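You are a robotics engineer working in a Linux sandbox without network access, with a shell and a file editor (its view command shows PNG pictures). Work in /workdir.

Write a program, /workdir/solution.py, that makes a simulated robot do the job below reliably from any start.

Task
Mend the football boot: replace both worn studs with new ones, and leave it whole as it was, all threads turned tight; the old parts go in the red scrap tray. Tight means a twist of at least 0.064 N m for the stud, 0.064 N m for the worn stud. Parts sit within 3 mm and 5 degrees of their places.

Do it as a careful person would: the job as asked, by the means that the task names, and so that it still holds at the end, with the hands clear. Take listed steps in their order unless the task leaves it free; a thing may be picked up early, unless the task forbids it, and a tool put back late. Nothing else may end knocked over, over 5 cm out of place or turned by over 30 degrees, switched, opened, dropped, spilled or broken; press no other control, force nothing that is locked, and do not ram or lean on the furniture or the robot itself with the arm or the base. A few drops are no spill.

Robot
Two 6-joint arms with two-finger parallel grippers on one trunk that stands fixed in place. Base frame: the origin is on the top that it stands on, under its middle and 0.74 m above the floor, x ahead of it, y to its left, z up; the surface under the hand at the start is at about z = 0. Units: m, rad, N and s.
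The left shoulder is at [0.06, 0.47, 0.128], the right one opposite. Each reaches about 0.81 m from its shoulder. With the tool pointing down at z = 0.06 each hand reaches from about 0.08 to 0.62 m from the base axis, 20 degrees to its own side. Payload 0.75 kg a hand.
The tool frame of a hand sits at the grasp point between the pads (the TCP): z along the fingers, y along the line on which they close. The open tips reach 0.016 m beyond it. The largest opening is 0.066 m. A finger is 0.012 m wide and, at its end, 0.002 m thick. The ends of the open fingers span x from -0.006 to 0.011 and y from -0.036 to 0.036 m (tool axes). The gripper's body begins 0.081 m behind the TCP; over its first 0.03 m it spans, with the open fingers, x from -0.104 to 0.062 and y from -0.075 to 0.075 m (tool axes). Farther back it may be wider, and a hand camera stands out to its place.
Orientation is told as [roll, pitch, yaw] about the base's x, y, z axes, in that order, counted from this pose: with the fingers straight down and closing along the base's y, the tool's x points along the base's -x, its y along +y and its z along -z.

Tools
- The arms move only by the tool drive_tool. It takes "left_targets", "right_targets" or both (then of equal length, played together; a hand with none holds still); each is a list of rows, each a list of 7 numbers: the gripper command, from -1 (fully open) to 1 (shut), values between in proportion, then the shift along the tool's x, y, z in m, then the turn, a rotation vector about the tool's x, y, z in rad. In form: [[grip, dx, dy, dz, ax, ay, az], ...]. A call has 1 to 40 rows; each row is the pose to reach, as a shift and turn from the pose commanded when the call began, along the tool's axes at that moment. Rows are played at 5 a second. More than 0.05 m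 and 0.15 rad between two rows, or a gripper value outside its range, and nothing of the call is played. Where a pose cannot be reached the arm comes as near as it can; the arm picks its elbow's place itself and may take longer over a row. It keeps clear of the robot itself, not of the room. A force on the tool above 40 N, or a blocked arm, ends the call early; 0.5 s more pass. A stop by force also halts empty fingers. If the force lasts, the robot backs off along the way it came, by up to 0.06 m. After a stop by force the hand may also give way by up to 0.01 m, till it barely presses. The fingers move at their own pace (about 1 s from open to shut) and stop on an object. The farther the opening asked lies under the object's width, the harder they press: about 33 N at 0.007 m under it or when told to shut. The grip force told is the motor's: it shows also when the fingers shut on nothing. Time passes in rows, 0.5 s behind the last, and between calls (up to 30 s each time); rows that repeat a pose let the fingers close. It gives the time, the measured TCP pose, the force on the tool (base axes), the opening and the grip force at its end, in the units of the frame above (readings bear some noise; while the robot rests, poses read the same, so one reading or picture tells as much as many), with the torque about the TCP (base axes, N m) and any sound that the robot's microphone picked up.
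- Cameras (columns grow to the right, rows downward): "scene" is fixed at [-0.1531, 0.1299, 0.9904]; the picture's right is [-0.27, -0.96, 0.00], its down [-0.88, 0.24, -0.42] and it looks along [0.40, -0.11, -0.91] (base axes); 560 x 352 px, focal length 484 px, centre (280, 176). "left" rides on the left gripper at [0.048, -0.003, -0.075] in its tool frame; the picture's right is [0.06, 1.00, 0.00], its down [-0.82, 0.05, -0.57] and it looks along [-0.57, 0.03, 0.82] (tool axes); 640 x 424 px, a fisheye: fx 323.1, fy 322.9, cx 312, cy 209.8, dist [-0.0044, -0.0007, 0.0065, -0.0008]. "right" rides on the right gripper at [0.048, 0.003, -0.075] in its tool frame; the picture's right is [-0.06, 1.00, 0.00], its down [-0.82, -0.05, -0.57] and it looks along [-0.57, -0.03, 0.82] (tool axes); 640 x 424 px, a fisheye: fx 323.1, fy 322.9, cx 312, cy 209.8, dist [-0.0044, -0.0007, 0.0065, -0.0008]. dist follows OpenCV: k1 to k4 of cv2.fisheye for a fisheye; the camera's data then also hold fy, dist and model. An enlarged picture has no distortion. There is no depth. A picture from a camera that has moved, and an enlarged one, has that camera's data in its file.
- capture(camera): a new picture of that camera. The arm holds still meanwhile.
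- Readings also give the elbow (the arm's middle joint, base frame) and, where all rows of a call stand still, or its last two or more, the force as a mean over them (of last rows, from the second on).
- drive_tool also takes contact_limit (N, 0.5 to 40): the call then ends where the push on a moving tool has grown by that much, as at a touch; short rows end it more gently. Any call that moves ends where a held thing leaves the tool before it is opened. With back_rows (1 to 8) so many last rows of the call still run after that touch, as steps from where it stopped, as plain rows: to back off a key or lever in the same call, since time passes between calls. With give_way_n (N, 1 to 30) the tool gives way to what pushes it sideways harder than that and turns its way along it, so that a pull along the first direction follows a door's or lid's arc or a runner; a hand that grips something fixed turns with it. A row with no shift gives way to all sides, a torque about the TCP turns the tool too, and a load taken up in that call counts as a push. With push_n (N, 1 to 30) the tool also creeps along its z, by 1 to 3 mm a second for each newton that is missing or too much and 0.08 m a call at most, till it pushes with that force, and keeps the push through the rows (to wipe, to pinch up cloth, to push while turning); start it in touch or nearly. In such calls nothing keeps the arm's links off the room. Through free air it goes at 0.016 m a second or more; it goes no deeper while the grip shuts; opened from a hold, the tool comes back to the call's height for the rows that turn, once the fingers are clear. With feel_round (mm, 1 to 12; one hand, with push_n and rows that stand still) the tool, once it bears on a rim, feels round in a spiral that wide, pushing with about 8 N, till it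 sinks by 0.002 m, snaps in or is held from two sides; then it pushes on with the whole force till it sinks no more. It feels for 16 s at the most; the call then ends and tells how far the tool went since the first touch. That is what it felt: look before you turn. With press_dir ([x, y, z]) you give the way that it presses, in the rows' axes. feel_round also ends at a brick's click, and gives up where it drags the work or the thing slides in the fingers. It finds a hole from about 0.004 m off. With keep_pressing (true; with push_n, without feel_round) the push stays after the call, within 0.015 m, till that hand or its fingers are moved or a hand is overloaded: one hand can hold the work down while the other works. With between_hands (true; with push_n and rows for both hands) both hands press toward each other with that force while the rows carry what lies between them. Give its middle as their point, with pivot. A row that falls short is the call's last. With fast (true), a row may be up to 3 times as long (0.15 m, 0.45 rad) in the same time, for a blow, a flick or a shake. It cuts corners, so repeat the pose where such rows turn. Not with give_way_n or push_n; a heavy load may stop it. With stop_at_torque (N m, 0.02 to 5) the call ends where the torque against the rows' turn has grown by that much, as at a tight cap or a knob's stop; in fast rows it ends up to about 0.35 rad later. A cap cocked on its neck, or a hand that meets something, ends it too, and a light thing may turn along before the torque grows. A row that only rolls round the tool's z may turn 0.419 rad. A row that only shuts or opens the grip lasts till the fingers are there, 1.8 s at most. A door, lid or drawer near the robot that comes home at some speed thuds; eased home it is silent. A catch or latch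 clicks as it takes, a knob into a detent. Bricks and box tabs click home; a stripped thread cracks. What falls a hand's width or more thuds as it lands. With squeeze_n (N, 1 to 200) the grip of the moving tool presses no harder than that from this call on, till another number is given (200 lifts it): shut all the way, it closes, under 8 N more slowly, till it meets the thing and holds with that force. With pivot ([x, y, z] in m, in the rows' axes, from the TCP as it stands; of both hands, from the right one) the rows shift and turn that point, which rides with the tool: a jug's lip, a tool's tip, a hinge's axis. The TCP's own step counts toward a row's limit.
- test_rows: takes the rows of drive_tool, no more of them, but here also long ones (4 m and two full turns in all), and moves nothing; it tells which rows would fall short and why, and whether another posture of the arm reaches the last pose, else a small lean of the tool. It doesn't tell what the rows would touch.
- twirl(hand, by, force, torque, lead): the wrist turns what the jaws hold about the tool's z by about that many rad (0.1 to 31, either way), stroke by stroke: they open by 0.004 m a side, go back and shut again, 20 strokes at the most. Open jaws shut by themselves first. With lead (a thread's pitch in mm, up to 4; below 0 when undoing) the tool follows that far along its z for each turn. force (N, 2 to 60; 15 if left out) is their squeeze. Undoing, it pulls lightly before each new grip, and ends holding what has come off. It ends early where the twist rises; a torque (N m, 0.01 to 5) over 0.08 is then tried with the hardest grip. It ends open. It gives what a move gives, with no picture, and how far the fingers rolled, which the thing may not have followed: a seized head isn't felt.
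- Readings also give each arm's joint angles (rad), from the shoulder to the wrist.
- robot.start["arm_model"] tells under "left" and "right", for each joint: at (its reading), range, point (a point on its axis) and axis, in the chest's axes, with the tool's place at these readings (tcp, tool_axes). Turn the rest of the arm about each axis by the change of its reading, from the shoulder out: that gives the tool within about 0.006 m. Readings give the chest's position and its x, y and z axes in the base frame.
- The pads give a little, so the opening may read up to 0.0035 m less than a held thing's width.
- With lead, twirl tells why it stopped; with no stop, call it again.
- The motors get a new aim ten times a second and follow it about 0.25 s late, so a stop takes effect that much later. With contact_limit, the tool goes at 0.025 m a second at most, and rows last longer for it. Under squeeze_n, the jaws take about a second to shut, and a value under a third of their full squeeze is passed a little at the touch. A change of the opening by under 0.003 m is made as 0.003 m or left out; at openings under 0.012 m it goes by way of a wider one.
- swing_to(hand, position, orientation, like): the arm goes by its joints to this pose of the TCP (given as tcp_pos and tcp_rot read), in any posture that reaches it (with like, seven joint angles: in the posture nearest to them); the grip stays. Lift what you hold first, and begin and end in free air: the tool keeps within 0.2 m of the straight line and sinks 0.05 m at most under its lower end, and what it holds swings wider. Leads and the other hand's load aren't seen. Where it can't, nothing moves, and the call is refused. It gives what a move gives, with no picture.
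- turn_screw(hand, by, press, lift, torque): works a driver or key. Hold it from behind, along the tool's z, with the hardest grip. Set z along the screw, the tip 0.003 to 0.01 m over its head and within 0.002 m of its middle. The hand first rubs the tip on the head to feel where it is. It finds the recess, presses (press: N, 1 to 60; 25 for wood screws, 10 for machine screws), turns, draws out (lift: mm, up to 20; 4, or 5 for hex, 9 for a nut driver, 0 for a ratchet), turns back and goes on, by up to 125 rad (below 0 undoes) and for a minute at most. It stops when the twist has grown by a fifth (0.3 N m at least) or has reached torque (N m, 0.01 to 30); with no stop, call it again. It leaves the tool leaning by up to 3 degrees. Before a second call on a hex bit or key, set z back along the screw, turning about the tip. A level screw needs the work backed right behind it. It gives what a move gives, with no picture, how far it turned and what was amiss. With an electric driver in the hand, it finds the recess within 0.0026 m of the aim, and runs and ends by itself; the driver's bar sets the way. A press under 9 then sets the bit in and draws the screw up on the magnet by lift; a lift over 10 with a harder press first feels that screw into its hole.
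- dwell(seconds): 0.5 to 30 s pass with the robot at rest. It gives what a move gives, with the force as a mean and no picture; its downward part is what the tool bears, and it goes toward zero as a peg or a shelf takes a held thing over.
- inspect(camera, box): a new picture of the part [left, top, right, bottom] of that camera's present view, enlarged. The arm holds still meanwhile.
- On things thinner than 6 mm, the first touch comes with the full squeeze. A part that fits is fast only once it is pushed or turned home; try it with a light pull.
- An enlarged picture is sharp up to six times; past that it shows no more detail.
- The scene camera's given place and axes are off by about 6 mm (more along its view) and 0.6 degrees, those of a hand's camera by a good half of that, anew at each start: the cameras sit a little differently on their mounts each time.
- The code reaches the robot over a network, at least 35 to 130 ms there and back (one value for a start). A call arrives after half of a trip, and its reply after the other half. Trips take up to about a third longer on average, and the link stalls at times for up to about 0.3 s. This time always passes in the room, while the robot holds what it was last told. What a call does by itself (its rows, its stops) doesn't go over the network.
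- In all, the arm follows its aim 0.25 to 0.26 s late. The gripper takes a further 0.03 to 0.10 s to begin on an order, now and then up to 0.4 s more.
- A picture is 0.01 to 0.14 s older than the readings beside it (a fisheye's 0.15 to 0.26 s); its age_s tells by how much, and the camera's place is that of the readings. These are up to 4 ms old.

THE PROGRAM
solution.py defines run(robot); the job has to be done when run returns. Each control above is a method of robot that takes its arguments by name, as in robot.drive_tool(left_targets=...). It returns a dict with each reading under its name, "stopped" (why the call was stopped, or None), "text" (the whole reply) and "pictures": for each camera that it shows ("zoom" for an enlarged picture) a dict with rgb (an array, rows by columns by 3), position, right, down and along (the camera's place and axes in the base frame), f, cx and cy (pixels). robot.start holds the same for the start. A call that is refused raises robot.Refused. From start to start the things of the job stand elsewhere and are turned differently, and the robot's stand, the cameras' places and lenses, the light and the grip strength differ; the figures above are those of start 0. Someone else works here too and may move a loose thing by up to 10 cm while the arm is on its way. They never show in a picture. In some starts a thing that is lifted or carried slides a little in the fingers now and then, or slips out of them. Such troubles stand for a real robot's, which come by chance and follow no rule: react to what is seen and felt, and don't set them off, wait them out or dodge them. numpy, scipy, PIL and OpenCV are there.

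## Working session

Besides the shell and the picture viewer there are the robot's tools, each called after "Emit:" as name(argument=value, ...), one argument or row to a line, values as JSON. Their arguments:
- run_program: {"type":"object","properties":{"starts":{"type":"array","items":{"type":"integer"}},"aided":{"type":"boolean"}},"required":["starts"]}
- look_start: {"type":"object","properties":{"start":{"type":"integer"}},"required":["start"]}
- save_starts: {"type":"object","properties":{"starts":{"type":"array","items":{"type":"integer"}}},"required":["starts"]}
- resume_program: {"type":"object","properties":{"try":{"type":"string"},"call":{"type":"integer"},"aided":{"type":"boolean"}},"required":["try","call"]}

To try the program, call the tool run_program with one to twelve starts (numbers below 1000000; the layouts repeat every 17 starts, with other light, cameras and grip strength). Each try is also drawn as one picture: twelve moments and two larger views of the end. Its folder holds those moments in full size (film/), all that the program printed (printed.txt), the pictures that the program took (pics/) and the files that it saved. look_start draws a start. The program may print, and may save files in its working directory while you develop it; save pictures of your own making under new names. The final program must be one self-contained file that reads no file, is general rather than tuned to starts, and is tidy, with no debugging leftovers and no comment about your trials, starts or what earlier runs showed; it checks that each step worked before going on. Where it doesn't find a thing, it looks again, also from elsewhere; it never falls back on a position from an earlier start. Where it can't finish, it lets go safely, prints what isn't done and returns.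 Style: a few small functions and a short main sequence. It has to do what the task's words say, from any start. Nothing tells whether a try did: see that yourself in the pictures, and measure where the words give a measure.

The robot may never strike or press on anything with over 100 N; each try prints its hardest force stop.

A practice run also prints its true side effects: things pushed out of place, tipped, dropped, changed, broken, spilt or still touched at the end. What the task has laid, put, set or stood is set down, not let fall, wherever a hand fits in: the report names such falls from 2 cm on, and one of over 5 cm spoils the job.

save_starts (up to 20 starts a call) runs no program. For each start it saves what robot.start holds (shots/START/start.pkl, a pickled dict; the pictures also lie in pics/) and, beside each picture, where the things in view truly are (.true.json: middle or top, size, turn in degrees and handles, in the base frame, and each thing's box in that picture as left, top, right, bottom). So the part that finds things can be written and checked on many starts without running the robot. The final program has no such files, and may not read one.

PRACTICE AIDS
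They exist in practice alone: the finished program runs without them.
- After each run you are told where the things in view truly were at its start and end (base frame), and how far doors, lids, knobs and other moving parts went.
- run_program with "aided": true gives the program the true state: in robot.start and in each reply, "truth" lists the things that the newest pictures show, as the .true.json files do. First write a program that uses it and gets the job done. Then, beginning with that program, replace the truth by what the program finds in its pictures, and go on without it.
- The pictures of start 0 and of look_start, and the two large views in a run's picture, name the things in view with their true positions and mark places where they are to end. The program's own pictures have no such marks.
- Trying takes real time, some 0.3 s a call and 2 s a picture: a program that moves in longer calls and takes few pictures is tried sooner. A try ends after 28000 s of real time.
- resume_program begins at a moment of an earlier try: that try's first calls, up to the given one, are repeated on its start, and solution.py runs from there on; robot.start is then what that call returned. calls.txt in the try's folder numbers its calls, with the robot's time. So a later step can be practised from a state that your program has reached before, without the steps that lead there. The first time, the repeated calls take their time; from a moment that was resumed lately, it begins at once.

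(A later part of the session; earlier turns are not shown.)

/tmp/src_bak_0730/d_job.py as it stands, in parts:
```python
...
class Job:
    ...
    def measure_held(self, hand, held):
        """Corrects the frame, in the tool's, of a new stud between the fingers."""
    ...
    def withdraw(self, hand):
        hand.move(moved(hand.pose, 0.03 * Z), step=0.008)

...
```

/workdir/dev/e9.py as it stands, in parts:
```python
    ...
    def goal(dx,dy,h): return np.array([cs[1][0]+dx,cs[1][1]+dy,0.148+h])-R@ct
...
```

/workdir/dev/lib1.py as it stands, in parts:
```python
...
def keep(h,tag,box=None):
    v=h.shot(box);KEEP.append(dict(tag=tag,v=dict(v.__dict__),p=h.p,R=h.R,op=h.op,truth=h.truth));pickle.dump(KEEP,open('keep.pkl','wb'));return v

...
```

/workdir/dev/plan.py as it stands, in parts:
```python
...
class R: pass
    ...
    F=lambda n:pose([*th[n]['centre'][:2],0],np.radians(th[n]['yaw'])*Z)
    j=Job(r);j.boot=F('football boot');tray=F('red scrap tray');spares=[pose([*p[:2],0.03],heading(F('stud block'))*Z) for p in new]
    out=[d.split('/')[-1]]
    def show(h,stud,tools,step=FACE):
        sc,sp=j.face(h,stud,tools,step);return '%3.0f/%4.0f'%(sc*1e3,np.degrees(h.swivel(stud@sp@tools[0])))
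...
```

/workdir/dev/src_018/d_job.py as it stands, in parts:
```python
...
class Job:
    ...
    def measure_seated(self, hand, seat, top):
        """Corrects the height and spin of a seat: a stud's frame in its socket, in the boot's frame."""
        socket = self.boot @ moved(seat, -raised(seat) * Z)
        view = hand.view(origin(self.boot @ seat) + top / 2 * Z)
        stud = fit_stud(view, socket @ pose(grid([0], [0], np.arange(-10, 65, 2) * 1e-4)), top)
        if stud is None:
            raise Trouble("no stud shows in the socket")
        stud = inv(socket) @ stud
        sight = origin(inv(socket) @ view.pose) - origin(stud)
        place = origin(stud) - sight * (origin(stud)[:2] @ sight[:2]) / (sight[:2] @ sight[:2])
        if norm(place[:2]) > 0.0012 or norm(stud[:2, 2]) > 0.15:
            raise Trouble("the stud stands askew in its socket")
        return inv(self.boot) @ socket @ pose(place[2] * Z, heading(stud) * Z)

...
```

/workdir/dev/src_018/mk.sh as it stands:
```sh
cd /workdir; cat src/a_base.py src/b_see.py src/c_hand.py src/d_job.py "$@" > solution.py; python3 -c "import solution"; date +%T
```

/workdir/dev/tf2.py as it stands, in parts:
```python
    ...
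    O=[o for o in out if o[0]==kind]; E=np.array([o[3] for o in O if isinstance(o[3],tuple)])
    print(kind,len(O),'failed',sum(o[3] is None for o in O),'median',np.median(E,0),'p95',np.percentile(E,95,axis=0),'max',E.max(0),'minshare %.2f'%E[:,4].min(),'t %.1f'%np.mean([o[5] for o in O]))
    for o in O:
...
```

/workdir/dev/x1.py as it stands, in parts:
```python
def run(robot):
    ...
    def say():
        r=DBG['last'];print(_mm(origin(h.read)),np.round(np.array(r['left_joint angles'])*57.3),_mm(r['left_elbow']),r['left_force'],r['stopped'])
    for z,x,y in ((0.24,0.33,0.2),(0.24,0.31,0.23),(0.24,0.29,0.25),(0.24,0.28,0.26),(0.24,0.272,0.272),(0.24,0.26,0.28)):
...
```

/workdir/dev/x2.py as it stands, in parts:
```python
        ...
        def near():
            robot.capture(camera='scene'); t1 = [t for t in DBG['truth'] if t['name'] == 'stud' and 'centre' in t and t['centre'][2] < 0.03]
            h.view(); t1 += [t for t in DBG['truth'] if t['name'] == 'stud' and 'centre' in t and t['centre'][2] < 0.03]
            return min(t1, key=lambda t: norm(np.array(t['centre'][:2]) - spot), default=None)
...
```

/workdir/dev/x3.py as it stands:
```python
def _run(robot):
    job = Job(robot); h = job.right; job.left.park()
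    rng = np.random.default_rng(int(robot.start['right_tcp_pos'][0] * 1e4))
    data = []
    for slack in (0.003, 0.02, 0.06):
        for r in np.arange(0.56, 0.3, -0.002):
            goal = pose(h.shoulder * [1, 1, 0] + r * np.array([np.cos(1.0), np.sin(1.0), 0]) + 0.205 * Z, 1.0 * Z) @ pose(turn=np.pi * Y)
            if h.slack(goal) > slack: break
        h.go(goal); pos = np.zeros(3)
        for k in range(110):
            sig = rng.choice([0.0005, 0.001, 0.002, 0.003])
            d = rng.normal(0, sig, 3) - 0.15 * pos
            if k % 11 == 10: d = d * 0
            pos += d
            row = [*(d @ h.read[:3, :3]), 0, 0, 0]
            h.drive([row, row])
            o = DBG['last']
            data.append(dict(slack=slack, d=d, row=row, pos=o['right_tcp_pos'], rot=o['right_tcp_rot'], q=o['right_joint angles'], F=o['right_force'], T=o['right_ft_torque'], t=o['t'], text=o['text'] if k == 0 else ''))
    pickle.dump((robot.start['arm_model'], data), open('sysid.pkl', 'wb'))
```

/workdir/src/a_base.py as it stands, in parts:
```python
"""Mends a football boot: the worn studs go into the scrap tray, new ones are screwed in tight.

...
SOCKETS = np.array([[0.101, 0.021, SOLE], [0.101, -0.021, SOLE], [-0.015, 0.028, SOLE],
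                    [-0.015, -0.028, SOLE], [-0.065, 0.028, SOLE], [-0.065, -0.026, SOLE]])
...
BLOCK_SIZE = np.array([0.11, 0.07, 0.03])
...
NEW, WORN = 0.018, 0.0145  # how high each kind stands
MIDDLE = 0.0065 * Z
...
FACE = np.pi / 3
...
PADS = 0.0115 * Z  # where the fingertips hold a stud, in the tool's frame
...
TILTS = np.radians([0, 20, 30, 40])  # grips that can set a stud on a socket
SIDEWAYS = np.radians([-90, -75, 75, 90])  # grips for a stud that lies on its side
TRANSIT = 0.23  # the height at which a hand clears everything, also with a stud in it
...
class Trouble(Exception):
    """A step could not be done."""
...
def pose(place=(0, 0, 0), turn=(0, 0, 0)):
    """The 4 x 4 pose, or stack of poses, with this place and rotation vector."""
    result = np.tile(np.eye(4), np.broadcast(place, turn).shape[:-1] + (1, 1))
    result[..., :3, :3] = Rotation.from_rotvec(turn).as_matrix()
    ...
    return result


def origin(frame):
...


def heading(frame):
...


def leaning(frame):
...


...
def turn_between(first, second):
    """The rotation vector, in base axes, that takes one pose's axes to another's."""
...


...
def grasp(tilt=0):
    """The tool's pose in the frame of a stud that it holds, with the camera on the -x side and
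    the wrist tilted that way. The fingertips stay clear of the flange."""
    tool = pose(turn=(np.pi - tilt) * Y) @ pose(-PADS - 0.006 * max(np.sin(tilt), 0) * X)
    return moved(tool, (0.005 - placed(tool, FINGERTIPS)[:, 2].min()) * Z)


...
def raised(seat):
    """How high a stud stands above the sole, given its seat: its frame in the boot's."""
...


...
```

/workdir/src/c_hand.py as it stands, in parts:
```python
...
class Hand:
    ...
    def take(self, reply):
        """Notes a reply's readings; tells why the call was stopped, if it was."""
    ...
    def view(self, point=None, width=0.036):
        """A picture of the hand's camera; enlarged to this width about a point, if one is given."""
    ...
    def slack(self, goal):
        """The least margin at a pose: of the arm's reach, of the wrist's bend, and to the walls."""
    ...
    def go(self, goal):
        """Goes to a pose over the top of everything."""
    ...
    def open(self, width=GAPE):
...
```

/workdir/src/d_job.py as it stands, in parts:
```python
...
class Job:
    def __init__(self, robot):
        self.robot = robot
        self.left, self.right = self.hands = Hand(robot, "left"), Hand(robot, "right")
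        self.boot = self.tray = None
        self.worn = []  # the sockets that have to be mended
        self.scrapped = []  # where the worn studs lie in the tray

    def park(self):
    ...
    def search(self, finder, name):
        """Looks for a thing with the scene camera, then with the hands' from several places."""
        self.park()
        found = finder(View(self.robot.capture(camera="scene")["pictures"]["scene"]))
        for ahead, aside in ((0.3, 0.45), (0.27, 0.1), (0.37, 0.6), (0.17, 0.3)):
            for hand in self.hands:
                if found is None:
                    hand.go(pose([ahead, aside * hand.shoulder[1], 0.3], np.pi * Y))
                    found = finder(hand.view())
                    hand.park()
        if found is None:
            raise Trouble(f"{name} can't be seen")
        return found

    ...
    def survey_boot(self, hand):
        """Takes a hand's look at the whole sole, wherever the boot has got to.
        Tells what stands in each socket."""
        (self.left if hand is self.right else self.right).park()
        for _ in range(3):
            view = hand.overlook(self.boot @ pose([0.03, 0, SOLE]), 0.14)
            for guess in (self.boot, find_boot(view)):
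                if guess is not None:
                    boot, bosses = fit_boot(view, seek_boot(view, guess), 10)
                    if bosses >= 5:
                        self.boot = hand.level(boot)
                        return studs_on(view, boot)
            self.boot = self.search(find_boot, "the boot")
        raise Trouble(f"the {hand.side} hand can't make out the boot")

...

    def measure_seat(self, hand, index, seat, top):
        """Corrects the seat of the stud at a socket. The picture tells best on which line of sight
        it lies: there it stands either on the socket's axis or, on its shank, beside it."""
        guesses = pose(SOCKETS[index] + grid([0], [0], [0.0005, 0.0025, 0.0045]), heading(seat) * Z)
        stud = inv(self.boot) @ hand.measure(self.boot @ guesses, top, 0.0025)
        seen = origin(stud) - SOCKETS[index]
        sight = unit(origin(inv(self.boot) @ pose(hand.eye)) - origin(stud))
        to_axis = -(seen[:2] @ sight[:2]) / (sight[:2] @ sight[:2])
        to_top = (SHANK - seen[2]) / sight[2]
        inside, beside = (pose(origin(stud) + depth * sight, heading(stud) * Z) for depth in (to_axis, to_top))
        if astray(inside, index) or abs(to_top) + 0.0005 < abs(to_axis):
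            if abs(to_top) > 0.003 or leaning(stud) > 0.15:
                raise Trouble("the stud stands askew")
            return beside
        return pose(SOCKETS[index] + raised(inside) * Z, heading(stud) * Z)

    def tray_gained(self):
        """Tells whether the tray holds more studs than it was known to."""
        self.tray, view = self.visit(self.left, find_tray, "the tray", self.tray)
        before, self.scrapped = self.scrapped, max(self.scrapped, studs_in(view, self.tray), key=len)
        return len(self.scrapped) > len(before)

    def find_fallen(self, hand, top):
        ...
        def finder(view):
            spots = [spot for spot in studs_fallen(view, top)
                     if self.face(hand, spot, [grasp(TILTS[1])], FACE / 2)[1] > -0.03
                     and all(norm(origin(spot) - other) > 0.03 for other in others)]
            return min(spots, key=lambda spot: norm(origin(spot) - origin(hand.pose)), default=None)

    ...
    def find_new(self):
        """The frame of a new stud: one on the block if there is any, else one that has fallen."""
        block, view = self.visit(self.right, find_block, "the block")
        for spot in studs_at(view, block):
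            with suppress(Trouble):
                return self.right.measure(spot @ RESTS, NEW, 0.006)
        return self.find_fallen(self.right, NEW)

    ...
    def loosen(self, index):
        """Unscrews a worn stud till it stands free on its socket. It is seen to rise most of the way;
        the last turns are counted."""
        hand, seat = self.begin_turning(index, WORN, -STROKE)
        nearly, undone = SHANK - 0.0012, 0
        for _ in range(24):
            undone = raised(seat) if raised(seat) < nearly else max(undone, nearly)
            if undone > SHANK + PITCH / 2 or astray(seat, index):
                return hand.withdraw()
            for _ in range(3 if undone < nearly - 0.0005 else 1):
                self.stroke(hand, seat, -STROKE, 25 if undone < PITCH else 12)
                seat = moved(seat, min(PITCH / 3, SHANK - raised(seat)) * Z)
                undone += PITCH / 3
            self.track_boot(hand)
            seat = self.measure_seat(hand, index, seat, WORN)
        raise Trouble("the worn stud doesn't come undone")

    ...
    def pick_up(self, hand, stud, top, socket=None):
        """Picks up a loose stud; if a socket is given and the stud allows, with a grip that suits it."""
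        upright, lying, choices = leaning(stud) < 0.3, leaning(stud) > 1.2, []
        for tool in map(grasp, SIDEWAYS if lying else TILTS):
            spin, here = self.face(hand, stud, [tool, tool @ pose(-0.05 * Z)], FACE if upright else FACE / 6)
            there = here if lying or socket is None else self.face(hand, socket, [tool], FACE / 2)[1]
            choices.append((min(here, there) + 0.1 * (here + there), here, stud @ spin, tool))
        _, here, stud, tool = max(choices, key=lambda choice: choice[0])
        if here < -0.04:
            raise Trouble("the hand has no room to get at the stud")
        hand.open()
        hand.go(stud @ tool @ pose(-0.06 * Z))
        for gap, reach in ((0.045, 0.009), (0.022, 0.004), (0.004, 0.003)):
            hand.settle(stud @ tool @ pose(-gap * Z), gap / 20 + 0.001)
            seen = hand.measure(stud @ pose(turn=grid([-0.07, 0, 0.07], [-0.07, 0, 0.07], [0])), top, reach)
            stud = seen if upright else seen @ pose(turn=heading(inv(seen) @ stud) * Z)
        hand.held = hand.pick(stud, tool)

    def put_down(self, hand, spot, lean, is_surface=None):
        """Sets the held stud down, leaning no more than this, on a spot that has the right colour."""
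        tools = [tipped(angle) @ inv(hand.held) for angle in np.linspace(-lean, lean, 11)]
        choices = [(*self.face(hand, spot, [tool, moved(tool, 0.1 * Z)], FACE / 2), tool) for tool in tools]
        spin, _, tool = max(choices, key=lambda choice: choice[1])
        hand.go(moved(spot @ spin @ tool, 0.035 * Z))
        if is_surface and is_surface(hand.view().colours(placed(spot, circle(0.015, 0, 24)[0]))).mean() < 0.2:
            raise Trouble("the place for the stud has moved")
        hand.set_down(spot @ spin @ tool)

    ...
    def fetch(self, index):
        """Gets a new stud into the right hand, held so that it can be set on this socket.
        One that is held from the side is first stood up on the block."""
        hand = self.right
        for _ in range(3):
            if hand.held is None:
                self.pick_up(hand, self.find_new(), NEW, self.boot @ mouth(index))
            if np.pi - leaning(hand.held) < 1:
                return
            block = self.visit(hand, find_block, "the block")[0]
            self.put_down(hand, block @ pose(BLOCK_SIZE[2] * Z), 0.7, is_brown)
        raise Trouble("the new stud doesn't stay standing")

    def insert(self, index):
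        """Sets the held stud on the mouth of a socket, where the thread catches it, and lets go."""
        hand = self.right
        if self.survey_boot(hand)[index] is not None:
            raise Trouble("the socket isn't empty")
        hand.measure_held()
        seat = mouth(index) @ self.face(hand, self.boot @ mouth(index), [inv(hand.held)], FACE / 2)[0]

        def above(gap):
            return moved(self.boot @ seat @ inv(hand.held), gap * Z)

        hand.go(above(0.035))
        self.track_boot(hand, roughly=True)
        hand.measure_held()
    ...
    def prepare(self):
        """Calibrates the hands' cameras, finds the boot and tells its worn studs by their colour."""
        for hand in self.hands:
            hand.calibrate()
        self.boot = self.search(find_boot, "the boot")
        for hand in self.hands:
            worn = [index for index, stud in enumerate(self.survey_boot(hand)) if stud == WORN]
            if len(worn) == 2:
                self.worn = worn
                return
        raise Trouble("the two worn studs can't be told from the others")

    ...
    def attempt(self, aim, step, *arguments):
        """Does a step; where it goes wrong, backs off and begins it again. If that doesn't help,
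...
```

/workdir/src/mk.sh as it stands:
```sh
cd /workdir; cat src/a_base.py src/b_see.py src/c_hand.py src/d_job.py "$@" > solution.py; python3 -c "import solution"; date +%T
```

```bash
cd /workdir && python3 - <<'EOF'
p='src/a_base.py'; s=open(p).read()
s=s.replace("np.radians([-90, -75, 75, 90])","np.radians([-90, 90])").replace("0.006 * max(np.sin(tilt), 0) * X","0.006 * np.sin(tilt) * X")
open(p,'w').write(s)
p='src/d_job.py'; s=open(p).read()
s=s.replace("FACE if upright else FACE / 6)","FACE if upright else FACE / 12)").replace("pose(BLOCK_SIZE[2] * Z), 0.7, is_brown)","pose(BLOCK_SIZE[2] * Z), 0.78, is_brown)")
open(p,'w').write(s)
EOF
cat > src/z_dbg.py <<'EOF'


# ======== development hooks (not part of the final program)
import pickle, time, traceback
np.set_printoptions(precision=1, suppress=True, linewidth=200)
DBG = dict(t=0, truth=None, keep=[], calls=0, quiet=0, best=0, job=None)
def _mm(x): return np.round(np.asarray(x) * 1e3, 1)
def _fr(T): return 'None' if T is None else f"{_mm(T[:3,3])} ax{np.degrees(T[:2,2]).round(1)} yaw{np.degrees(heading(T)):.1f}"
LOG = []
def _log(*a):
    LOG.append(' '.join(map(str, (f"[{DBG['t']:.0f} #{DBG['calls']}]", *a))).replace('array', '')); open('log.txt', 'a').write(LOG[-1] + '\n')
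class _Robot:
    def __init__(s, r): s.r = r; s.start = r.start; s.Refused = r.Refused
    def __getattr__(s, name):
        def call(**kw):
            try: out = getattr(s.r, name)(**kw)
            except s.r.Refused as e: _log('?? REFUSED', name, str(e)[:300]); raise
            DBG['calls'] += 1; DBG['t'] = out.get('t', DBG['t'])
            if 'left_force' in out: DBG['last'] = out
            if out.get('truth'): DBG['truth'] = out['truth']
            if out.get('pictures'): DBG['pic'] = DBG['calls']
            extra = [l for l in out['text'].split('\n') if any(k in l for k in ('sound', 'hear', 'reach', 'short', 'left the', 'clear of', 'leant', 'pressed'))]
            if out.get('stopped') or extra: _log('   !!', name, str(out.get('stopped'))[:90], extra)
            return out
        return call
def _wrap(owner, name, show, before=None):
    f = owner[name] if isinstance(owner, dict) else getattr(owner, name)
    def g(*a, **k):
        pre = before(*a, **k) if before else None
        r = f(*a, **k); show(r, pre, *a, **k); return r
    if isinstance(owner, dict): owner[name] = g
    else: setattr(owner, name, g)
def _truth(near=None, names=('stud', 'worn stud'), r=0.035):
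    return [(t['name'][0], _mm(t['centre']), t['yaw'], t['tilt']) for t in DBG['truth'] or [] if t['name'] in names and 'centre' in t and (near is None or norm(np.array(t['centre'])[:2] - near[:2]) < r)]
def _keep(tag, view, **kw):
    DBG['keep'].append(dict(tag=tag, pic=DBG['pic'], pose=view.pose, focal=view.focal, centre=view.centre, dist=view.dist, **kw))
def _F(h): return DBG['last'].get(h.side + '_force')
def _tw(h): return np.dot(DBG['last'][h.side + '_ft_torque'], h.read[:3, 2])
G = globals()
_wrap(G, 'refine', lambda r, pre, *a: DBG.update(best=max(DBG['best'], r[2].mean()) if len(a[4]) == 4 else DBG['best'], n=r[2].sum()))
_wrap(G, 'fit_boot', lambda r, pre, v, b, f: (_keep('boot', v, guess=b, firm=f, out=r[0]), DBG.update(bosses=r[1])))
_wrap(G, 'fit_stud', lambda r, pre, v, g, top, reach, hand=None: (DBG.update(fit=r), _keep('stud', v, guesses=g, reach=reach, top=top, hand=hand and hand.pose, out=r, q=DBG['best']), r is None and _log('?  stud fit failed, share %.2f reach %.4f n%d' % (DBG['best'], reach, len(g)))), lambda *a: DBG.update(best=0))
for _n in ('find_boot', 'find_tray', 'find_block'): _wrap(G, _n, lambda r, pre, v, n=_n: (_keep(n, v, out=r), (n != 'find_boot' or r is None) and _log('  ', n, _fr(r))))
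_wrap(G, 'studs_at', lambda r, pre, v, b: (_keep('spares', v, block=b), _log('   spares', [_mm(s[:2, 3]) for s in r])))
_wrap(G, 'studs_fallen', lambda r, pre, v, top: (_keep('fallen', v, top=top), _log('   fallen', [_mm(s[:2, 3]) for s in r], [t for t in _truth() if t[1][2] < 30])))
_wrap(G, 'studs_in', lambda r, pre, v, b: (_keep('scrap', v, tray=b, n=len(r)), _log('   in tray', [_mm(s[:2]) for s in r])))
_wrap(G, 'studs_on', lambda r, pre, v, b: (_keep('sockets', v, boot=b, out=r), _log('   sockets', ''.join({WORN: 'w', NEW: 'n', None: '.'}[s] for s in r))))
for _n in ('is_red', 'is_brown'): _wrap(G, _n, lambda r, pre, c, n=_n: r.shape == (24,) and _log('  ', n, 'share %.2f' % r.mean()))
_wrap(Hand, 'lower', lambda r, pre, h, goal: _log(f"   lower {DBG['calls']-pre} its err {_mm(origin(goal@h.held)-origin(h.pose@h.held))} F{_F(h)}"), lambda *a: DBG['calls'])
_wrap(Job, '__init__', lambda r, pre, s, robot: DBG.update(job=s))
_wrap(Hand, 'calibrate', lambda r, pre, h: _log(h.side, 'mount', _mm(h.mount)))
_wrap(Hand, 'level', lambda r, pre, h, fr: _log(f"   level {h.side[0]} n{DBG['n']} b{DBG['bosses']} slant{np.degrees(h.slant[:2])} rise{_mm(h.rise)} -> {_mm(r[:2,3])} {np.degrees(heading(r)):.1f} | tool in it {_fr(inv(r) @ h.pose)}"))
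_wrap(Job, 'measure_seat', lambda r, pre, j, h, i, seat, top: _log(f"   seated h{_mm(raised(r))} off{_mm((origin(r)-SOCKETS[i])[:2])} spin{np.degrees(heading(r)):.1f} q{DBG['best']:.2f} raw {_fr(inv(j.boot @ r) @ DBG['fit'])}", _truth(origin(j.boot @ r), r=0.028)))
_wrap(Hand, 'measure', lambda r, pre, h, g, top, reach: len(g) in (9, 61) and _log(f"   loose {_fr(r)} lean{np.degrees(leaning(r)):.0f} q{DBG['best']:.2f} moved{_mm(origin(r@pose(MIDDLE))-origin(g[len(g)//2]@pose(MIDDLE)))}", _truth(origin(r), r=0.028)))
_wrap(Hand, 'measure_held', lambda r, pre, h: _log(f"   held {_fr(h.held)} op{_mm(h.opening)} q{DBG['best']:.2f} in boot {_fr(inv(DBG['job'].boot) @ h.pose @ h.held)}", _truth(origin(h.pose), r=0.028)))
_wrap(Hand, 'settle', lambda r, pre, h, goal, *a: DBG['quiet'] or _log(f"   settle {DBG['calls']-pre} its err {_mm(origin(goal@pose(PADS))-origin(h.pose@pose(PADS)))} {np.degrees(turn_between(h.pose,goal))} F{_F(h)} slack{_mm(h.slack(goal))} tilt{np.degrees(np.pi-leaning(goal)):.0f}"), lambda *a: DBG['calls'])
_wrap(Hand, 'shut', lambda r, pre, h, f: DBG.update(op=h.opening, F=_F(h), tw0=_tw(h)) or DBG['quiet'] or _log('   shut', _mm(h.opening), DBG['F']))
_wrap(Hand, 'pick', lambda r, pre, h, stud, tool: _log('   picked, lifted', _mm(origin(h.pose @ r) - origin(stud)), 'op', _mm(h.opening)))
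_wrap(Hand, 'withdraw', lambda r, pre, h: _log('   withdrew', _mm(origin(h.pose) - pre)), lambda h: origin(h.pose).copy())
_wrap(Hand, 'roll', lambda r, pre, h, *a, **k: h.grip == 1 and DBG.update(tw=_tw(h), op2=h.opening, F2=_F(h)))
def _stroke(r, pre, j, h, seat, turn, force, **k):
    DBG['quiet'] = 0; _log(f"   stroke {DBG['calls']-pre} calls f{force} op{_mm(DBG['op'])}/{_mm(DBG['op2'])} twist {DBG['tw0']:.2f}/{DBG['tw']:.2f} F{DBG['F']}/{DBG['F2']} end err {_mm(origin(j.boot@seat@grasp())-origin(h.pose))}", 'STOP' * r)
_wrap(Job, 'stroke', _stroke, lambda *a, **k: DBG.update(quiet=1) or DBG['calls'])
_wrap(Hand, 'set_down', lambda r, pre, h, goal: _log('   set down', _fr(goal)))
_wrap(Hand, 'open', lambda r, pre, h, *a: pre and _log('   released at', pre), lambda h, *a: h.held is not None and f"{_fr(h.pose)} F{_F(h)} stud lean {np.degrees(leaning(h.pose @ h.held)):.0f}")
_ALL = ('football boot', 'stud block', 'worn stud', 'red scrap tray', 'stud')
def _state(): return ' '.join(f"{n}{c.astype(int)}{y:.0f}/{t}" for n, c, y, t in _truth(names=_ALL))
_tinit = Trouble.__init__
def _ti(s, *a): _tinit(s, *a); DBG['quiet'] = 0; _log('?? TROUBLE', a, _state())
Trouble.__init__ = _ti
for _n in ('loosen', 'unseat', 'discard', 'fetch', 'insert', 'tighten'):
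    _wrap(Job, _n, lambda r, pre, *a, n=_n, **k: _log('== done', n, _state()), lambda *a, n=_n, **k: _log('== begin', n))
_run = run
def run(robot):
    t0 = time.time()
    try: _run(_Robot(robot))
    except Exception: _log(traceback.format_exc()); print(traceback.format_exc()[-250:])
    finally:
        pickle.dump(DBG['keep'], open('keep.pkl', 'wb')); print('real %.0f s' % (time.time() - t0), *[l[:90] for l in LOG if '??' in l][:4], sep='\n')
EOF
cat > dev/x5.py <<'EOF'
def _drop(job, h, spot):
    h.go(pose([spot[0] - 0.05, spot[1], 0.1], np.pi * Y))
    step = 0.03 * X @ h.read[:3, :3]
    h.grip, h.held = 0.2, None
    h.take(job.robot.drive_tool(**{h.side + '_targets': [[1 if i < 2 else 0.2, *map(float, step * i), 0, 0, 0] for i in (1, 2, 3)]}))
    h.open(); h.withdraw()
def _run(robot):
    job = Job(robot); h = job.right
    job.attempt('prepare', job.prepare)
    block = job.search(find_block, 'block')
    spots = [s for s in ((0.39, -0.33), (0.25, -0.38), (0.33, -0.43), (0.42, -0.22), (0.24, -0.22), (0.36, -0.15)) if norm(origin(block)[:2] - s) > 0.1 and norm(origin(job.boot)[:2] - s) > 0.19]
    for k in range(4):
        job.attempt('fetch', job.fetch, 1)
        if h.held is None: break
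        job.survey_boot(h); h.measure_held(); print('fetched', k, _fr(h.held))
        if k < 3: _drop(job, h, spots[k % len(spots)])
    job.park()
EOF
sh src/mk.sh src/z_dbg.py dev/x5.py
```

```text
12:35:51
```

Emit:
run_program(
  starts=[2,5,6,7,11,16],
  aided=true,
)

```text
start 2: the program ran to its end; ended at 433 s after 287 calls; force stops 0; side effects: fb stud3 is still touched; fb stud0 does not stay where it was left; picture: runs/022_start2/film.png
truly, at the start (base frame, m): football boot middle [0.206, -0.001, 0.074], turned -61.0 degrees; stud middle [0.244, -0.238, 0.037], turned -91.0 degrees; stud middle [0.273, -0.079, 0.154], turned -61.0 degrees; stud middle [0.174, -0.002, 0.154], turned -61.0 degrees; stud middle [0.244, -0.288, 0.037], turned -91.0 degrees; stud middle [0.151, 0.043, 0.154], turned -61.0 degrees; stud middle [0.198, 0.069, 0.154], turned -61.0 degrees; worn stud middle [0.237, -0.1, 0.152], turned -61.0 degrees; worn stud middle [0.223, 0.026, 0.152], turned -61.0 degrees; red scrap tray top [0.253, 0.235, 0.004], turned -100.0 degrees; stud block middle [0.244, -0.263, 0.015], turned -91.0 degrees; red scrap tray middle [0.253, 0.235, 0.013], turned -100.0 degrees
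truly, at the end (base frame, m): football boot middle [0.206, -0.001, 0.074], turned -61.0 degrees; stud middle [0.364, -0.581, -0.007], turned 29.0 degrees; stud middle [0.273, -0.079, 0.154], turned -61.0 degrees; stud middle [0.174, -0.002, 0.154], turned -61.0 degrees; stud middle [0.292, -0.467, 0.267], turned 2.0 degrees; stud middle [0.151, 0.043, 0.154], turned -61.0 degrees; stud middle [0.198, 0.069, 0.154], turned -61.0 degrees; worn stud middle [0.237, -0.1, 0.152], turned -61.0 degrees; worn stud middle [0.223, 0.026, 0.152], turned -61.0 degrees; red scrap tray top [0.253, 0.235, 0.004], turned -100.0 degrees; stud block middle [0.242, -0.267, 0.015], turned -91.0 degrees; red scrap tray middle [0.253, 0.235, 0.013], turned -100.0 degrees
fetched 0 [ 0.3  0.3 19.5] ax[ 0.2 -0.1] yaw0.1
fetched 1 [ 0.6  0.5 18.6] ax[-0.4 -0.2] yaw-0.0
fetched 2 [ 8.7  0.3 20.1] ax[-28.1  -0.7] yaw2.2
fetched 3 [11.3  0.3 21.1] ax[-27.6   0.1] yaw0.9
real 620 s

start 5: the program ran to its end; ended at 139 s after 94 calls; force stops 0; side effects: none; picture: runs/022_start5/film.png
truly, at the start (base frame, m): football boot middle [0.216, -0.001, 0.074], turned -116.0 degrees; stud middle [0.333, -0.236, 0.037], turned -84.0 degrees; stud middle [0.191, -0.101, 0.154], turned -116.0 degrees; stud middle [0.197, 0.024, 0.154], turned -116.0 degrees; stud middle [0.338, -0.285, 0.037], turned -84.0 degrees; stud middle [0.221, 0.068, 0.154], turned -116.0 degrees; stud middle [0.269, 0.045, 0.154], turned -116.0 degrees; worn stud middle [0.153, -0.083, 0.152], turned -116.0 degrees; worn stud middle [0.247, 0.0, 0.152], turned -116.0 degrees; red scrap tray top [0.298, 0.235, 0.004], turned -62.0 degrees; red scrap tray middle [0.298, 0.235, 0.013], turned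 -62.0 degrees; stud block middle [0.336, -0.26, 0.015], turned -84.0 degrees
truly, at the end (base frame, m): football boot middle [0.216, -0.001, 0.074], turned -116.0 degrees; stud middle [0.302, -0.439, -0.007], turned -98.0 degrees; stud middle [0.191, -0.101, 0.154], turned -116.0 degrees; stud middle [0.197, 0.024, 0.154], turned -116.0 degrees; stud middle [0.299, -0.366, 0.011], turned -130.0 degrees; stud middle [0.221, 0.068, 0.154], turned -116.0 degrees; stud middle [0.269, 0.045, 0.154], turned -116.0 degrees; worn stud middle [0.153, -0.083, 0.152], turned -116.0 degrees; worn stud middle [0.247, 0.0, 0.152], turned -116.0 degrees; red scrap tray top [0.298, 0.235, 0.004], turned -62.0 degrees; stud block middle [0.335, -0.262, 0.015], turned -85.0 degrees; red scrap tray middle [0.298, 0.235, 0.013], turned -62.0 degrees
fetched 0 [-1.   0.  19.8] ax[0.5 0. ] yaw0.3
fetched 1 [-1.   0.1 19.2] ax[0.2 0.4] yaw-0.1
5, spot[1], 0.1], np.pi * Y))
    ~~~~^^^^^^^^^^^^^^^^^^^^^^^^^^^^^^^^^^^^^^^^^^^^^^^^^
  File "solution.py", line 642, in go
    raise Trouble(f"the {self.side} hand was stopped on its way")
<run_path>.Trouble: the right hand was stopped on its way

real 221 s
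[139 #94] ?? TROUBLE ('the right hand was stopped on its way',) f[216  -1  74]-116/0 s[ 30

start 6: the program ran to its end; ended at 422 s after 276 calls; force stops 0; side effects: fb stud3 is still touched; picture: runs/022_start6/film.png
truly, at the start (base frame, m): football boot middle [0.194, -0.007, 0.074], turned -91.0 degrees; stud middle [0.297, -0.228, 0.037], turned -65.0 degrees; stud middle [0.213, -0.109, 0.154], turned -91.0 degrees; stud middle [0.167, 0.008, 0.154], turned -91.0 degrees; stud middle [0.319, -0.273, 0.037], turned -65.0 degrees; stud middle [0.17, 0.058, 0.154], turned -91.0 degrees; stud middle [0.224, 0.057, 0.154], turned -91.0 degrees; worn stud middle [0.171, -0.108, 0.152], turned -91.0 degrees; worn stud middle [0.223, 0.007, 0.152], turned -91.0 degrees; red scrap tray top [0.302, 0.232, 0.004], turned -71.0 degrees; stud block middle [0.308, -0.251, 0.015], turned -65.0 degrees; red scrap tray middle [0.302, 0.232, 0.013], turned -71.0 degrees
truly, at the end (base frame, m): football boot middle [0.194, -0.007, 0.074], turned -91.0 degrees; stud middle [0.332, -0.335, 0.008], turned -164.0 degrees; stud middle [0.213, -0.109, 0.154], turned -91.0 degrees; stud middle [0.167, 0.008, 0.154], turned -91.0 degrees; stud middle [0.298, -0.464, 0.272], turned 65.0 degrees; stud middle [0.17, 0.058, 0.154], turned -91.0 degrees; stud middle [0.224, 0.057, 0.154], turned -91.0 degrees; worn stud middle [0.171, -0.108, 0.152], turned -91.0 degrees; worn stud middle [0.223, 0.007, 0.152], turned -91.0 degrees; red scrap tray top [0.302, 0.232, 0.004], turned -71.0 degrees; stud block middle [0.308, -0.251, 0.015], turned -64.0 degrees; red scrap tray middle [0.302, 0.232, 0.013], turned -71.0 degrees
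fetched 0 [ 0.1 -0.1 21. ] ax[0.5 0.3] yaw-0.1
fetched 1 [-1.5  0.4 21.2] ax[ 0.7 -1.1] yaw0.2
fetched 2 [ 7.5  0.6 20.8] ax[-27.7  -2.8] yaw-0.9
fetched 3 [ 7.1  0.6 21.7] ax[-28.6  -0.8] yaw0.1
real 501 s

start 7: the program ran to its end; ended at 544 s after 397 calls; force stops 5, the hardest at 45 N; side effects: none; picture: runs/022_start7/film.png
truly, at the start (base frame, m): football boot middle [0.198, 0.079, 0.074], turned -48.0 degrees; stud middle [0.296, -0.151, 0.037], turned -79.0 degrees; stud middle [0.281, 0.018, 0.154], turned -48.0 degrees; stud middle [0.167, 0.071, 0.154], turned -48.0 degrees; stud middle [0.306, -0.2, 0.037], turned -79.0 degrees; stud middle [0.136, 0.11, 0.154], turned -48.0 degrees; stud middle [0.176, 0.146, 0.154], turned -48.0 degrees; worn stud middle [0.25, -0.01, 0.152], turned -48.0 degrees; worn stud middle [0.209, 0.109, 0.152], turned -48.0 degrees; red scrap tray top [0.334, 0.328, 0.004], turned -81.0 degrees; red scrap tray middle [0.334, 0.328, 0.013], turned -81.0 degrees; stud block middle [0.301, -0.175, 0.015], turned -79.0 degrees
truly, at the end (base frame, m): football boot middle [0.198, 0.079, 0.074], turned -48.0 degrees; stud middle [0.38, -0.341, 0.008], turned -86.0 degrees; stud middle [0.281, 0.018, 0.154], turned -48.0 degrees; stud middle [0.167, 0.071, 0.154], turned -48.0 degrees; stud middle [0.228, -0.355, 0.008], turned 85.0 degrees; stud middle [0.136, 0.11, 0.154], turned -48.0 degrees; stud middle [0.176, 0.146, 0.154], turned -48.0 degrees; worn stud middle [0.25, -0.01, 0.152], turned -48.0 degrees; worn stud middle [0.209, 0.109, 0.152], turned -48.0 degrees; red scrap tray top [0.334, 0.328, 0.004], turned -81.0 degrees; red scrap tray middle [0.334, 0.328, 0.013],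 turned -81.0 degrees; stud block middle [0.301, -0.177, 0.015], turned -79.0 degrees
fetched 0 [-0.8 -0.2 19.8] ax[ 0.3 -0.1] yaw1.0
fetched 1 [ 0.3 -0.4 20.6] ax[0.7 0.1] yaw0.4
Not done: fetch (the right hand met something)
real 570 s
[221 #158] ?? TROUBLE ('the right hand met something',) f[198  79  74]-48/0 s[ 380 -341   
[305 #220] ?? TROUBLE ('the right hand met something',) f[198  79  74]-48/0 s[ 380 -341   
[381 #274] ?? TROUBLE ('the right hand met something',) f[198  79  74]-48/0 s[ 380 -341   
[453 #329] ?? TROUBLE ('the right hand met something',) f[198  79  74]-48/0 s[ 380 -341

start 11: the program ran to its end; ended at 670 s after 434 calls; force stops 0; side effects: fb stud3 on the floor; picture: runs/022_start11/film.png
truly, at the start (base frame, m): football boot middle [0.236, -0.015, 0.074], turned -90.0 degrees; stud middle [0.104, -0.156, 0.037], turned -86.0 degrees; stud middle [0.258, -0.116, 0.154], turned -90.0 degrees; stud middle [0.208, 0.0, 0.154], turned -90.0 degrees; stud middle [0.107, -0.206, 0.037], turned -86.0 degrees; stud middle [0.209, 0.05, 0.154], turned -90.0 degrees; stud middle [0.263, 0.05, 0.154], turned -90.0 degrees; worn stud middle [0.216, -0.116, 0.152], turned -90.0 degrees; worn stud middle [0.264, 0.0, 0.152], turned -90.0 degrees; red scrap tray top [0.1, 0.224, 0.004], turned -92.0 degrees; stud block middle [0.106, -0.181, 0.015], turned -86.0 degrees; red scrap tray middle [0.1, 0.224, 0.013], turned -92.0 degrees
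truly, at the end (base frame, m): football boot middle [0.236, -0.015, 0.074], turned -90.0 degrees; stud middle [0.124, -0.374, 0.008], turned 40.0 degrees; stud middle [0.258, -0.116, 0.154], turned -90.0 degrees; stud middle [0.208, 0.0, 0.154], turned -90.0 degrees; stud middle [0.123, -0.98, -0.732], turned 95.0 degrees; stud middle [0.209, 0.05, 0.154], turned -90.0 degrees; stud middle [0.263, 0.05, 0.154], turned -90.0 degrees; worn stud middle [0.216, -0.116, 0.152], turned -90.0 degrees; worn stud middle [0.264, 0.0, 0.152], turned -90.0 degrees; red scrap tray top [0.1, 0.224, 0.004], turned -92.0 degrees; red scrap tray middle [0.1, 0.224, 0.013], turned -92.0 degrees; stud block middle [0.103, -0.184, 0.015], turned -87.0 degrees
fetched 0 [-1.1 -0.1 19.1] ax[0.6 0.1] yaw0.4
fetched 1 [ 7.5  0.3 23.8] ax[-19.4   0.3] yaw0.3
fetched 2 [-0.1 -0.  21.5] ax[-0.2 -0. ] yaw0.3
Not done: fetch (the fallen stud can't be seen)
real 680 s
[379 #241] ?? TROUBLE ('the right hand was stopped on its way',) f[236 -15  74]-90/0 s[ 12
[453 #289] ?? TROUBLE ("the fallen stud can't be seen",) f[236 -15  74]-90/0 s[ 124 -374  
[524 #336] ?? TROUBLE ("the fallen stud can't be seen",) f[236 -15  74]-90/0 s[ 124 -374  
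[595 #383] ?? TROUBLE ("the fallen stud can't be seen",) f[236 -15  74]-90/0 s[ 124 -374

start 16: the program ran to its end; ended at 501 s after 334 calls; force stops 0; side effects: fb stud3 on the floor; picture: runs/022_start16/film.png
truly, at the start (base frame, m): football boot middle [0.371, 0.052, 0.074], turned -65.0 degrees; stud middle [0.288, -0.186, 0.037], turned -76.0 degrees; stud middle [0.432, -0.031, 0.154], turned -65.0 degrees; stud middle [0.339, 0.054, 0.154], turned -65.0 degrees; stud middle [0.3, -0.235, 0.037], turned -76.0 degrees; stud middle [0.32, 0.1, 0.154], turned -65.0 degrees; stud middle [0.369, 0.123, 0.154], turned -65.0 degrees; worn stud middle [0.394, -0.048, 0.152], turned -65.0 degrees; worn stud middle [0.39, 0.077, 0.152], turned -65.0 degrees; red scrap tray top [0.315, 0.336, 0.004], turned -110.0 degrees; stud block middle [0.294, -0.211, 0.015], turned -76.0 degrees; red scrap tray middle [0.315, 0.336, 0.013], turned -110.0 degrees
truly, at the end (base frame, m): football boot middle [0.371, 0.052, 0.074], turned -65.0 degrees; stud middle [0.548, -0.328, 0.008], turned -20.0 degrees; stud middle [0.432, -0.031, 0.154], turned -65.0 degrees; stud middle [0.339, 0.054, 0.154], turned -65.0 degrees; stud middle [0.32, 0.1, 0.154], turned -65.0 degrees; stud middle [0.369, 0.123, 0.154], turned -65.0 degrees; worn stud middle [0.394, -0.048, 0.152], turned -65.0 degrees; worn stud middle [0.39, 0.077, 0.152], turned -65.0 degrees; red scrap tray top [0.315, 0.336, 0.004], turned -110.0 degrees; red scrap tray middle [0.315, 0.336, 0.013], turned -110.0 degrees; stud block middle [0.293, -0.211, 0.015], turned -75.0 degrees
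fetched 0 [ 7.4 -0.2 23.9] ax[-20.7   0.5] yaw0.1
fetched 1 [ 6.7 -0.2 24.6] ax[-18.6   0.2] yaw0.2
Not done: fetch (the fallen stud can't be seen)
real 759 s
[222 #143] ?? TROUBLE ('the right hand was stopped on its way',) f[371  52  74]-65/0 s[ 24
[284 #188] ?? TROUBLE ('the right hand was stopped on its way',) f[371  52  74]-65/0 s[ 54
[356 #236] ?? TROUBLE ("the fallen stud can't be seen",) f[371  52  74]-65/0 s[ 548 -328  
[426 #283] ?? TROUBLE ("the fallen stud can't be seen",) f[371  52  74]-65/0 s[ 548 -328
```

```bash
cd /workdir; for s in 7; do echo == $s; grep -v "level\|sockets\|withdrew" runs/022_start$s/log.txt | cut -c1-190 | sed -n '22,62p'; done; for s in 5 11 16; do echo == $s; grep -n "!!\|??" runs/022_start$s/log.txt | cut -c1-250 | head -8; done
```

```text
== 7
[97 #73]    find_block [ 300.1 -174.3    0. ] ax[0. 0.] yaw99.5
[97 #73]    spares [([ 303.8, -198.2])]
[98 #75]    loose [ 304.4 -198.9   31.4] ax[-0.3 -0.8] yaw-20.5 lean1 q0.67 moved[ 0.6 -0.7 -0.6] [('s', ([ 306., -202.,   37.]), -79.0, 0)]
[109 #80]    settle 3 its err [ 0.8 -0.1 -0.1] [ 0.6 -0.6  0.1] F[0.1, 0.7, -2.2] slack108.1 tilt1
[110 #82]    loose [ 305.2 -200.7   31.3] ax[-0.6 -0.6] yaw38.9 lean1 q0.74 moved[ 0.8 -1.8 -0.1] [('s', ([ 306., -202.,   37.]), -79.0, 0)]
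[115 #83]    settle 1 its err [-0.6  0.2  0.9] [ 0.2 -0.1 -0.4] F[0.1, -0.5, 0.8] slack107.1 tilt1
[116 #85]    loose [ 305.3 -201.    31.1] ax[-0.7 -0.7] yaw38.7 lean1 q0.89 moved[ 0.1 -0.3 -0.2] [('s', ([ 306., -202.,   37.]), -79.0, 0)]
[120 #87]    settle 2 its err [-0.2  0.7  0.6] [ 0.8 -0.6  0.5] F[-1.7, -2.6, -0.7] slack98.1 tilt1
[121 #89]    loose [ 305.4 -201.4   31.2] ax[-0.8 -0.7] yaw38.6 lean1 q0.92 moved[ 0.  -0.3  0.1] [('s', ([ 306., -202.,   37.]), -79.0, 0)]
[130 #95]    settle 6 its err [-0.2 -0.  -0.1] [ 0.6 -0.6  0.1] F[-2.0, -1.4, 0.3] slack96.0 tilt1
[131 #96]    shut 12.1 [-0.4, -1.4, 0.7]
[133 #97]    picked, lifted [0.3 0.4 9.2] op 12.1
[133 #97] == done fetch f[198  79  74]-48/0 s[ 380 -341    8]-86/105 s[281  18 154]-48/0 s[167  71 154]-48/0 s[ 306 -202   46]-80/0 s[136 110 154]-48/0 s[176 146 154]-48/0 w[250 -10 152]-48/
[139 #103]    held [ 0.3 -0.4 20.6] ax[0.7 0.1] yaw0.4 op12.1 q0.84 in boot [ 43.6 -23.4 275. ] ax[  6.2 -12.1] yaw90.4 [('s', ([210.,  30., 281.]), -78.0, 14)]
[152 #109] == begin fetch
[155 #112]    find_block [ 299.4 -177.1    0. ] ax[0. 0.] yaw101.3
[160 #116]    find_block [ 300.1 -174.3    0. ] ax[0. 0.] yaw99.5
[160 #116]    spares []
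[164 #119]    fallen [] [('s', ([ 380., -341.,    8.]), -86.0, 105), ('s', ([ 228., -355.,    8.]), 85.0, 105)]
[168 #122]    fallen [] [('s', ([ 380., -341.,    8.]), -86.0, 105), ('s', ([ 228., -355.,    8.]), 85.0, 105)]
[173 #126]    fallen [([ 376., -332.])] [('s', ([ 380., -341.,    8.]), -86.0, 105), ('s', ([ 228., -355.,    8.]), 85.0, 105)]
[182 #131]    fallen [([ 236., -344.]), ([ 386., -332.])] [('s', ([ 380., -341.,    8.]), -86.0, 105), ('s', ([ 228., -355.,    8.]), 85.0, 105)]
[183 #133]    loose [ 376.7 -336.8   11. ] ax[55.6  3.1] yaw9.9 lean104 q0.77 moved[-3.  -4.4  0.9] [('s', ([ 380., -341.,    8.]), -86.0, 105)]
[200 #140]    settle 3 its err [0.5 0.  0.3] [-5.6 12.1 -0.3] F[1.1, 1.0, -1.2] slack-20.7 tilt25
[201 #142]    loose [ 371.8 -339.     8.5] ax[55.6  2.3] yaw9.0 lean104 q0.80 moved[-4.9 -2.3 -2.4] [('s', ([ 380., -341.,    8.]), -86.0, 105)]
[206 #144]    settle 2 its err [0.2 0.8 0. ] [-2.3  6.3  0.1] F[-2.4, -1.7, -0.1] slack-11.6 tilt25
[207 #146]    loose [ 372.  -339.6    8.8] ax[55.6  2.2] yaw9.0 lean104 q0.84 moved[ 0.2 -0.6  0.3] [('s', ([ 380., -341.,    8.]), -86.0, 105)]
[212 #150]    settle 4 its err [ 0.3 -0.7 -0. ] [-1.9  4.8 -0.3] F[3.9, 5.1, 7.5] slack-8.1 tilt25
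[214 #152]    loose [ 372.  -340.3    8.9] ax[55.7  2.2] yaw8.9 lean104 q0.89 moved[-0.  -0.7  0.2] [('s', ([ 380., -341.,    8.]), -86.0, 105)]
[221 #158]    !! drive_tool stopped in row 3 (right hand): the force on the tool passed its limit at 44 N (the reading []
[221 #158] ?? TROUBLE ('the right hand met something',) f[198  79  74]-48/0 s[ 380 -341    8]-86/105 s[281  18 154]-48/0 s[167  71 154]-48/0 s[ 228 -355    8]85/105 s[136 110 154]-48/0 s[176
[229 #164] == begin fetch
[232 #167]    find_block [ 300.  -176.9    0. ] ax[0. 0.] yaw102.3
[237 #171]    find_block [ 293.7 -174.1    0. ] ax[0. 0.] yaw99.5
[237 #171]    spares []
[241 #174]    fallen [] [('s', ([ 380., -341.,    8.]), -86.0, 105), ('s', ([ 228., -355.,    8.]), 85.0, 105)]
[245 #177]    fallen [] [('s', ([ 380., -341.,    8.]), -86.0, 105), ('s', ([ 228., -355.,    8.]), 85.0, 105)]
[250 #181]    fallen [([ 366., -330.])] [('s', ([ 380., -341.,    8.]), -86.0, 105), ('s', ([ 228., -355.,    8.]), 85.0, 105)]
[259 #186]    fallen [([ 226., -344.]), ([ 380., -334.])] [('s', ([ 380., -341.,    8.]), -86.0, 105), ('s', ([ 228., -355.,    8.]), 85.0, 105)]
[260 #188]    loose [ 370.2 -337.    12. ] ax[55.1  3.1] yaw10.8 lean106 q0.70 moved[-3.6 -2.7  1.7] [('s', ([ 380., -341.,    8.]), -86.0, 105)]
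[276 #195]    settle 3 its err [-0.8  0.4 -1.5] [-4.   9.6  0.2] F[-0.9, -0.8, -0.9] slack-17.5 tilt22
== 5
43:[139 #94]    !! drive_tool stopped in row 11 (right hand): the held thing left the tool; the commanded pose is now th ['heard: thud', 'stopped in row 11 (right hand): the held thing left the tool; the commanded pose is now the measured one']
44:[139 #94] ?? TROUBLE ('the right hand was stopped on its way',) f[216  -1  74]-116/0 s[ 302 -439   -7]-98/1 s[ 191 -101  154]-116/0 s[197  24 154]-116/0 s[ 297 -364   17]-141/89 s[221  68 154]-116/0 s[269  45 154]-116/0 w[153 -83 152]-116/0 w[247 
== 11
85:[309 #198]    !! drive_tool stopped in row 11 (right hand): the force on the tool changed by as much as was asked; the []
86:[310 #199]    !! drive_tool stopped in row 3 (right hand): the force on the tool changed by as much as was asked; the  []
87:[312 #200]    !! drive_tool stopped in row 3 (right hand): the force on the tool changed by as much as was asked; the  []
104:[379 #241]    !! drive_tool stopped in row 11 (right hand): the held thing left the tool; the commanded pose is now th ['heard: thud', 'stopped in row 11 (right hand): the held thing left the tool; the commanded pose is now the measured one']
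105:[379 #241] ?? TROUBLE ('the right hand was stopped on its way',) f[236 -15  74]-90/0 s[ 124 -374    8]40/105 s[ 258 -116  154]-90/0 s[208   0 154]-90/0 s[ 133 -591   11]-42/86 s[209  50 154]-90/0 s[263  50 154]-90/0 w[ 216 -116  152]-90/0 w[264  
106:[380 #242]    !! dwell None ['heard: thud, thud']
121:[453 #289] ?? TROUBLE ("the fallen stud can't be seen",) f[236 -15  74]-90/0 s[ 124 -374    8]40/105 s[ 258 -116  154]-90/0 s[208   0 154]-90/0 s[ 123 -980 -732]95/105 s[209  50 154]-90/0 s[263  50 154]-90/0 w[ 216 -116  152]-90/0 w[264   0 152]-
135:[524 #336] ?? TROUBLE ("the fallen stud can't be seen",) f[236 -15  74]-90/0 s[ 124 -374    8]40/105 s[ 258 -116  154]-90/0 s[208   0 154]-90/0 s[ 123 -980 -732]95/105 s[209  50 154]-90/0 s[263  50 154]-90/0 w[ 216 -116  152]-90/0 w[264   0 152]-
== 16
45:[163 #104]    !! drive_tool None ['heard: thud, thud']
46:[164 #105]    !! drive_tool None ['heard: thud']
64:[222 #143]    !! drive_tool stopped in row 4 (right hand): the held thing left the tool; the commanded pose is now the ['heard: thud', 'stopped in row 4 (right hand): the held thing left the tool; the commanded pose is now the measured one']
65:[222 #143] ?? TROUBLE ('the right hand was stopped on its way',) f[371  52  74]-65/0 s[ 247 -509   20]-19/124 s[432 -31 154]-65/0 s[339  54 154]-65/0 s[ 192 -402   -7]-14/1 s[320 100 154]-65/0 s[369 123 154]-65/0 w[394 -48 152]-65/0 w[390  77 152]
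84:[284 #188]    !! drive_tool stopped in row 6 (right hand): the held thing left the tool; the commanded pose is now the ['heard: thud', 'stopped in row 6 (right hand): the held thing left the tool; the commanded pose is now the measured one']
85:[284 #188] ?? TROUBLE ('the right hand was stopped on its way',) f[371  52  74]-65/0 s[ 545 -331   11]-20/94 s[432 -31 154]-65/0 s[339  54 154]-65/0 s[ 205 -475   -7]-19/1 s[320 100 154]-65/0 s[369 123 154]-65/0 w[394 -48 152]-65/0 w[390  77 152]-
100:[356 #236] ?? TROUBLE ("the fallen stud can't be seen",) f[371  52  74]-65/0 s[ 548 -328    8]-20/105 s[432 -31 154]-65/0 s[339  54 154]-65/0 s[ 162 -542   -7]-33/1 s[320 100 154]-65/0 s[369 123 154]-65/0 w[394 -48 152]-65/0 w[390  77 152]-65/0 r
114:[426 #283] ?? TROUBLE ("the fallen stud can't be seen",) f[371  52  74]-65/0 s[ 548 -328    8]-20/105 s[432 -31 154]-65/0 s[339  54 154]-65/0 s[ 160 -542   -7]-35/4 s[320 100 154]-65/0 s[369 123 154]-65/0 w[394 -48 152]-65/0 w[390  77 152]-65/0 r
```

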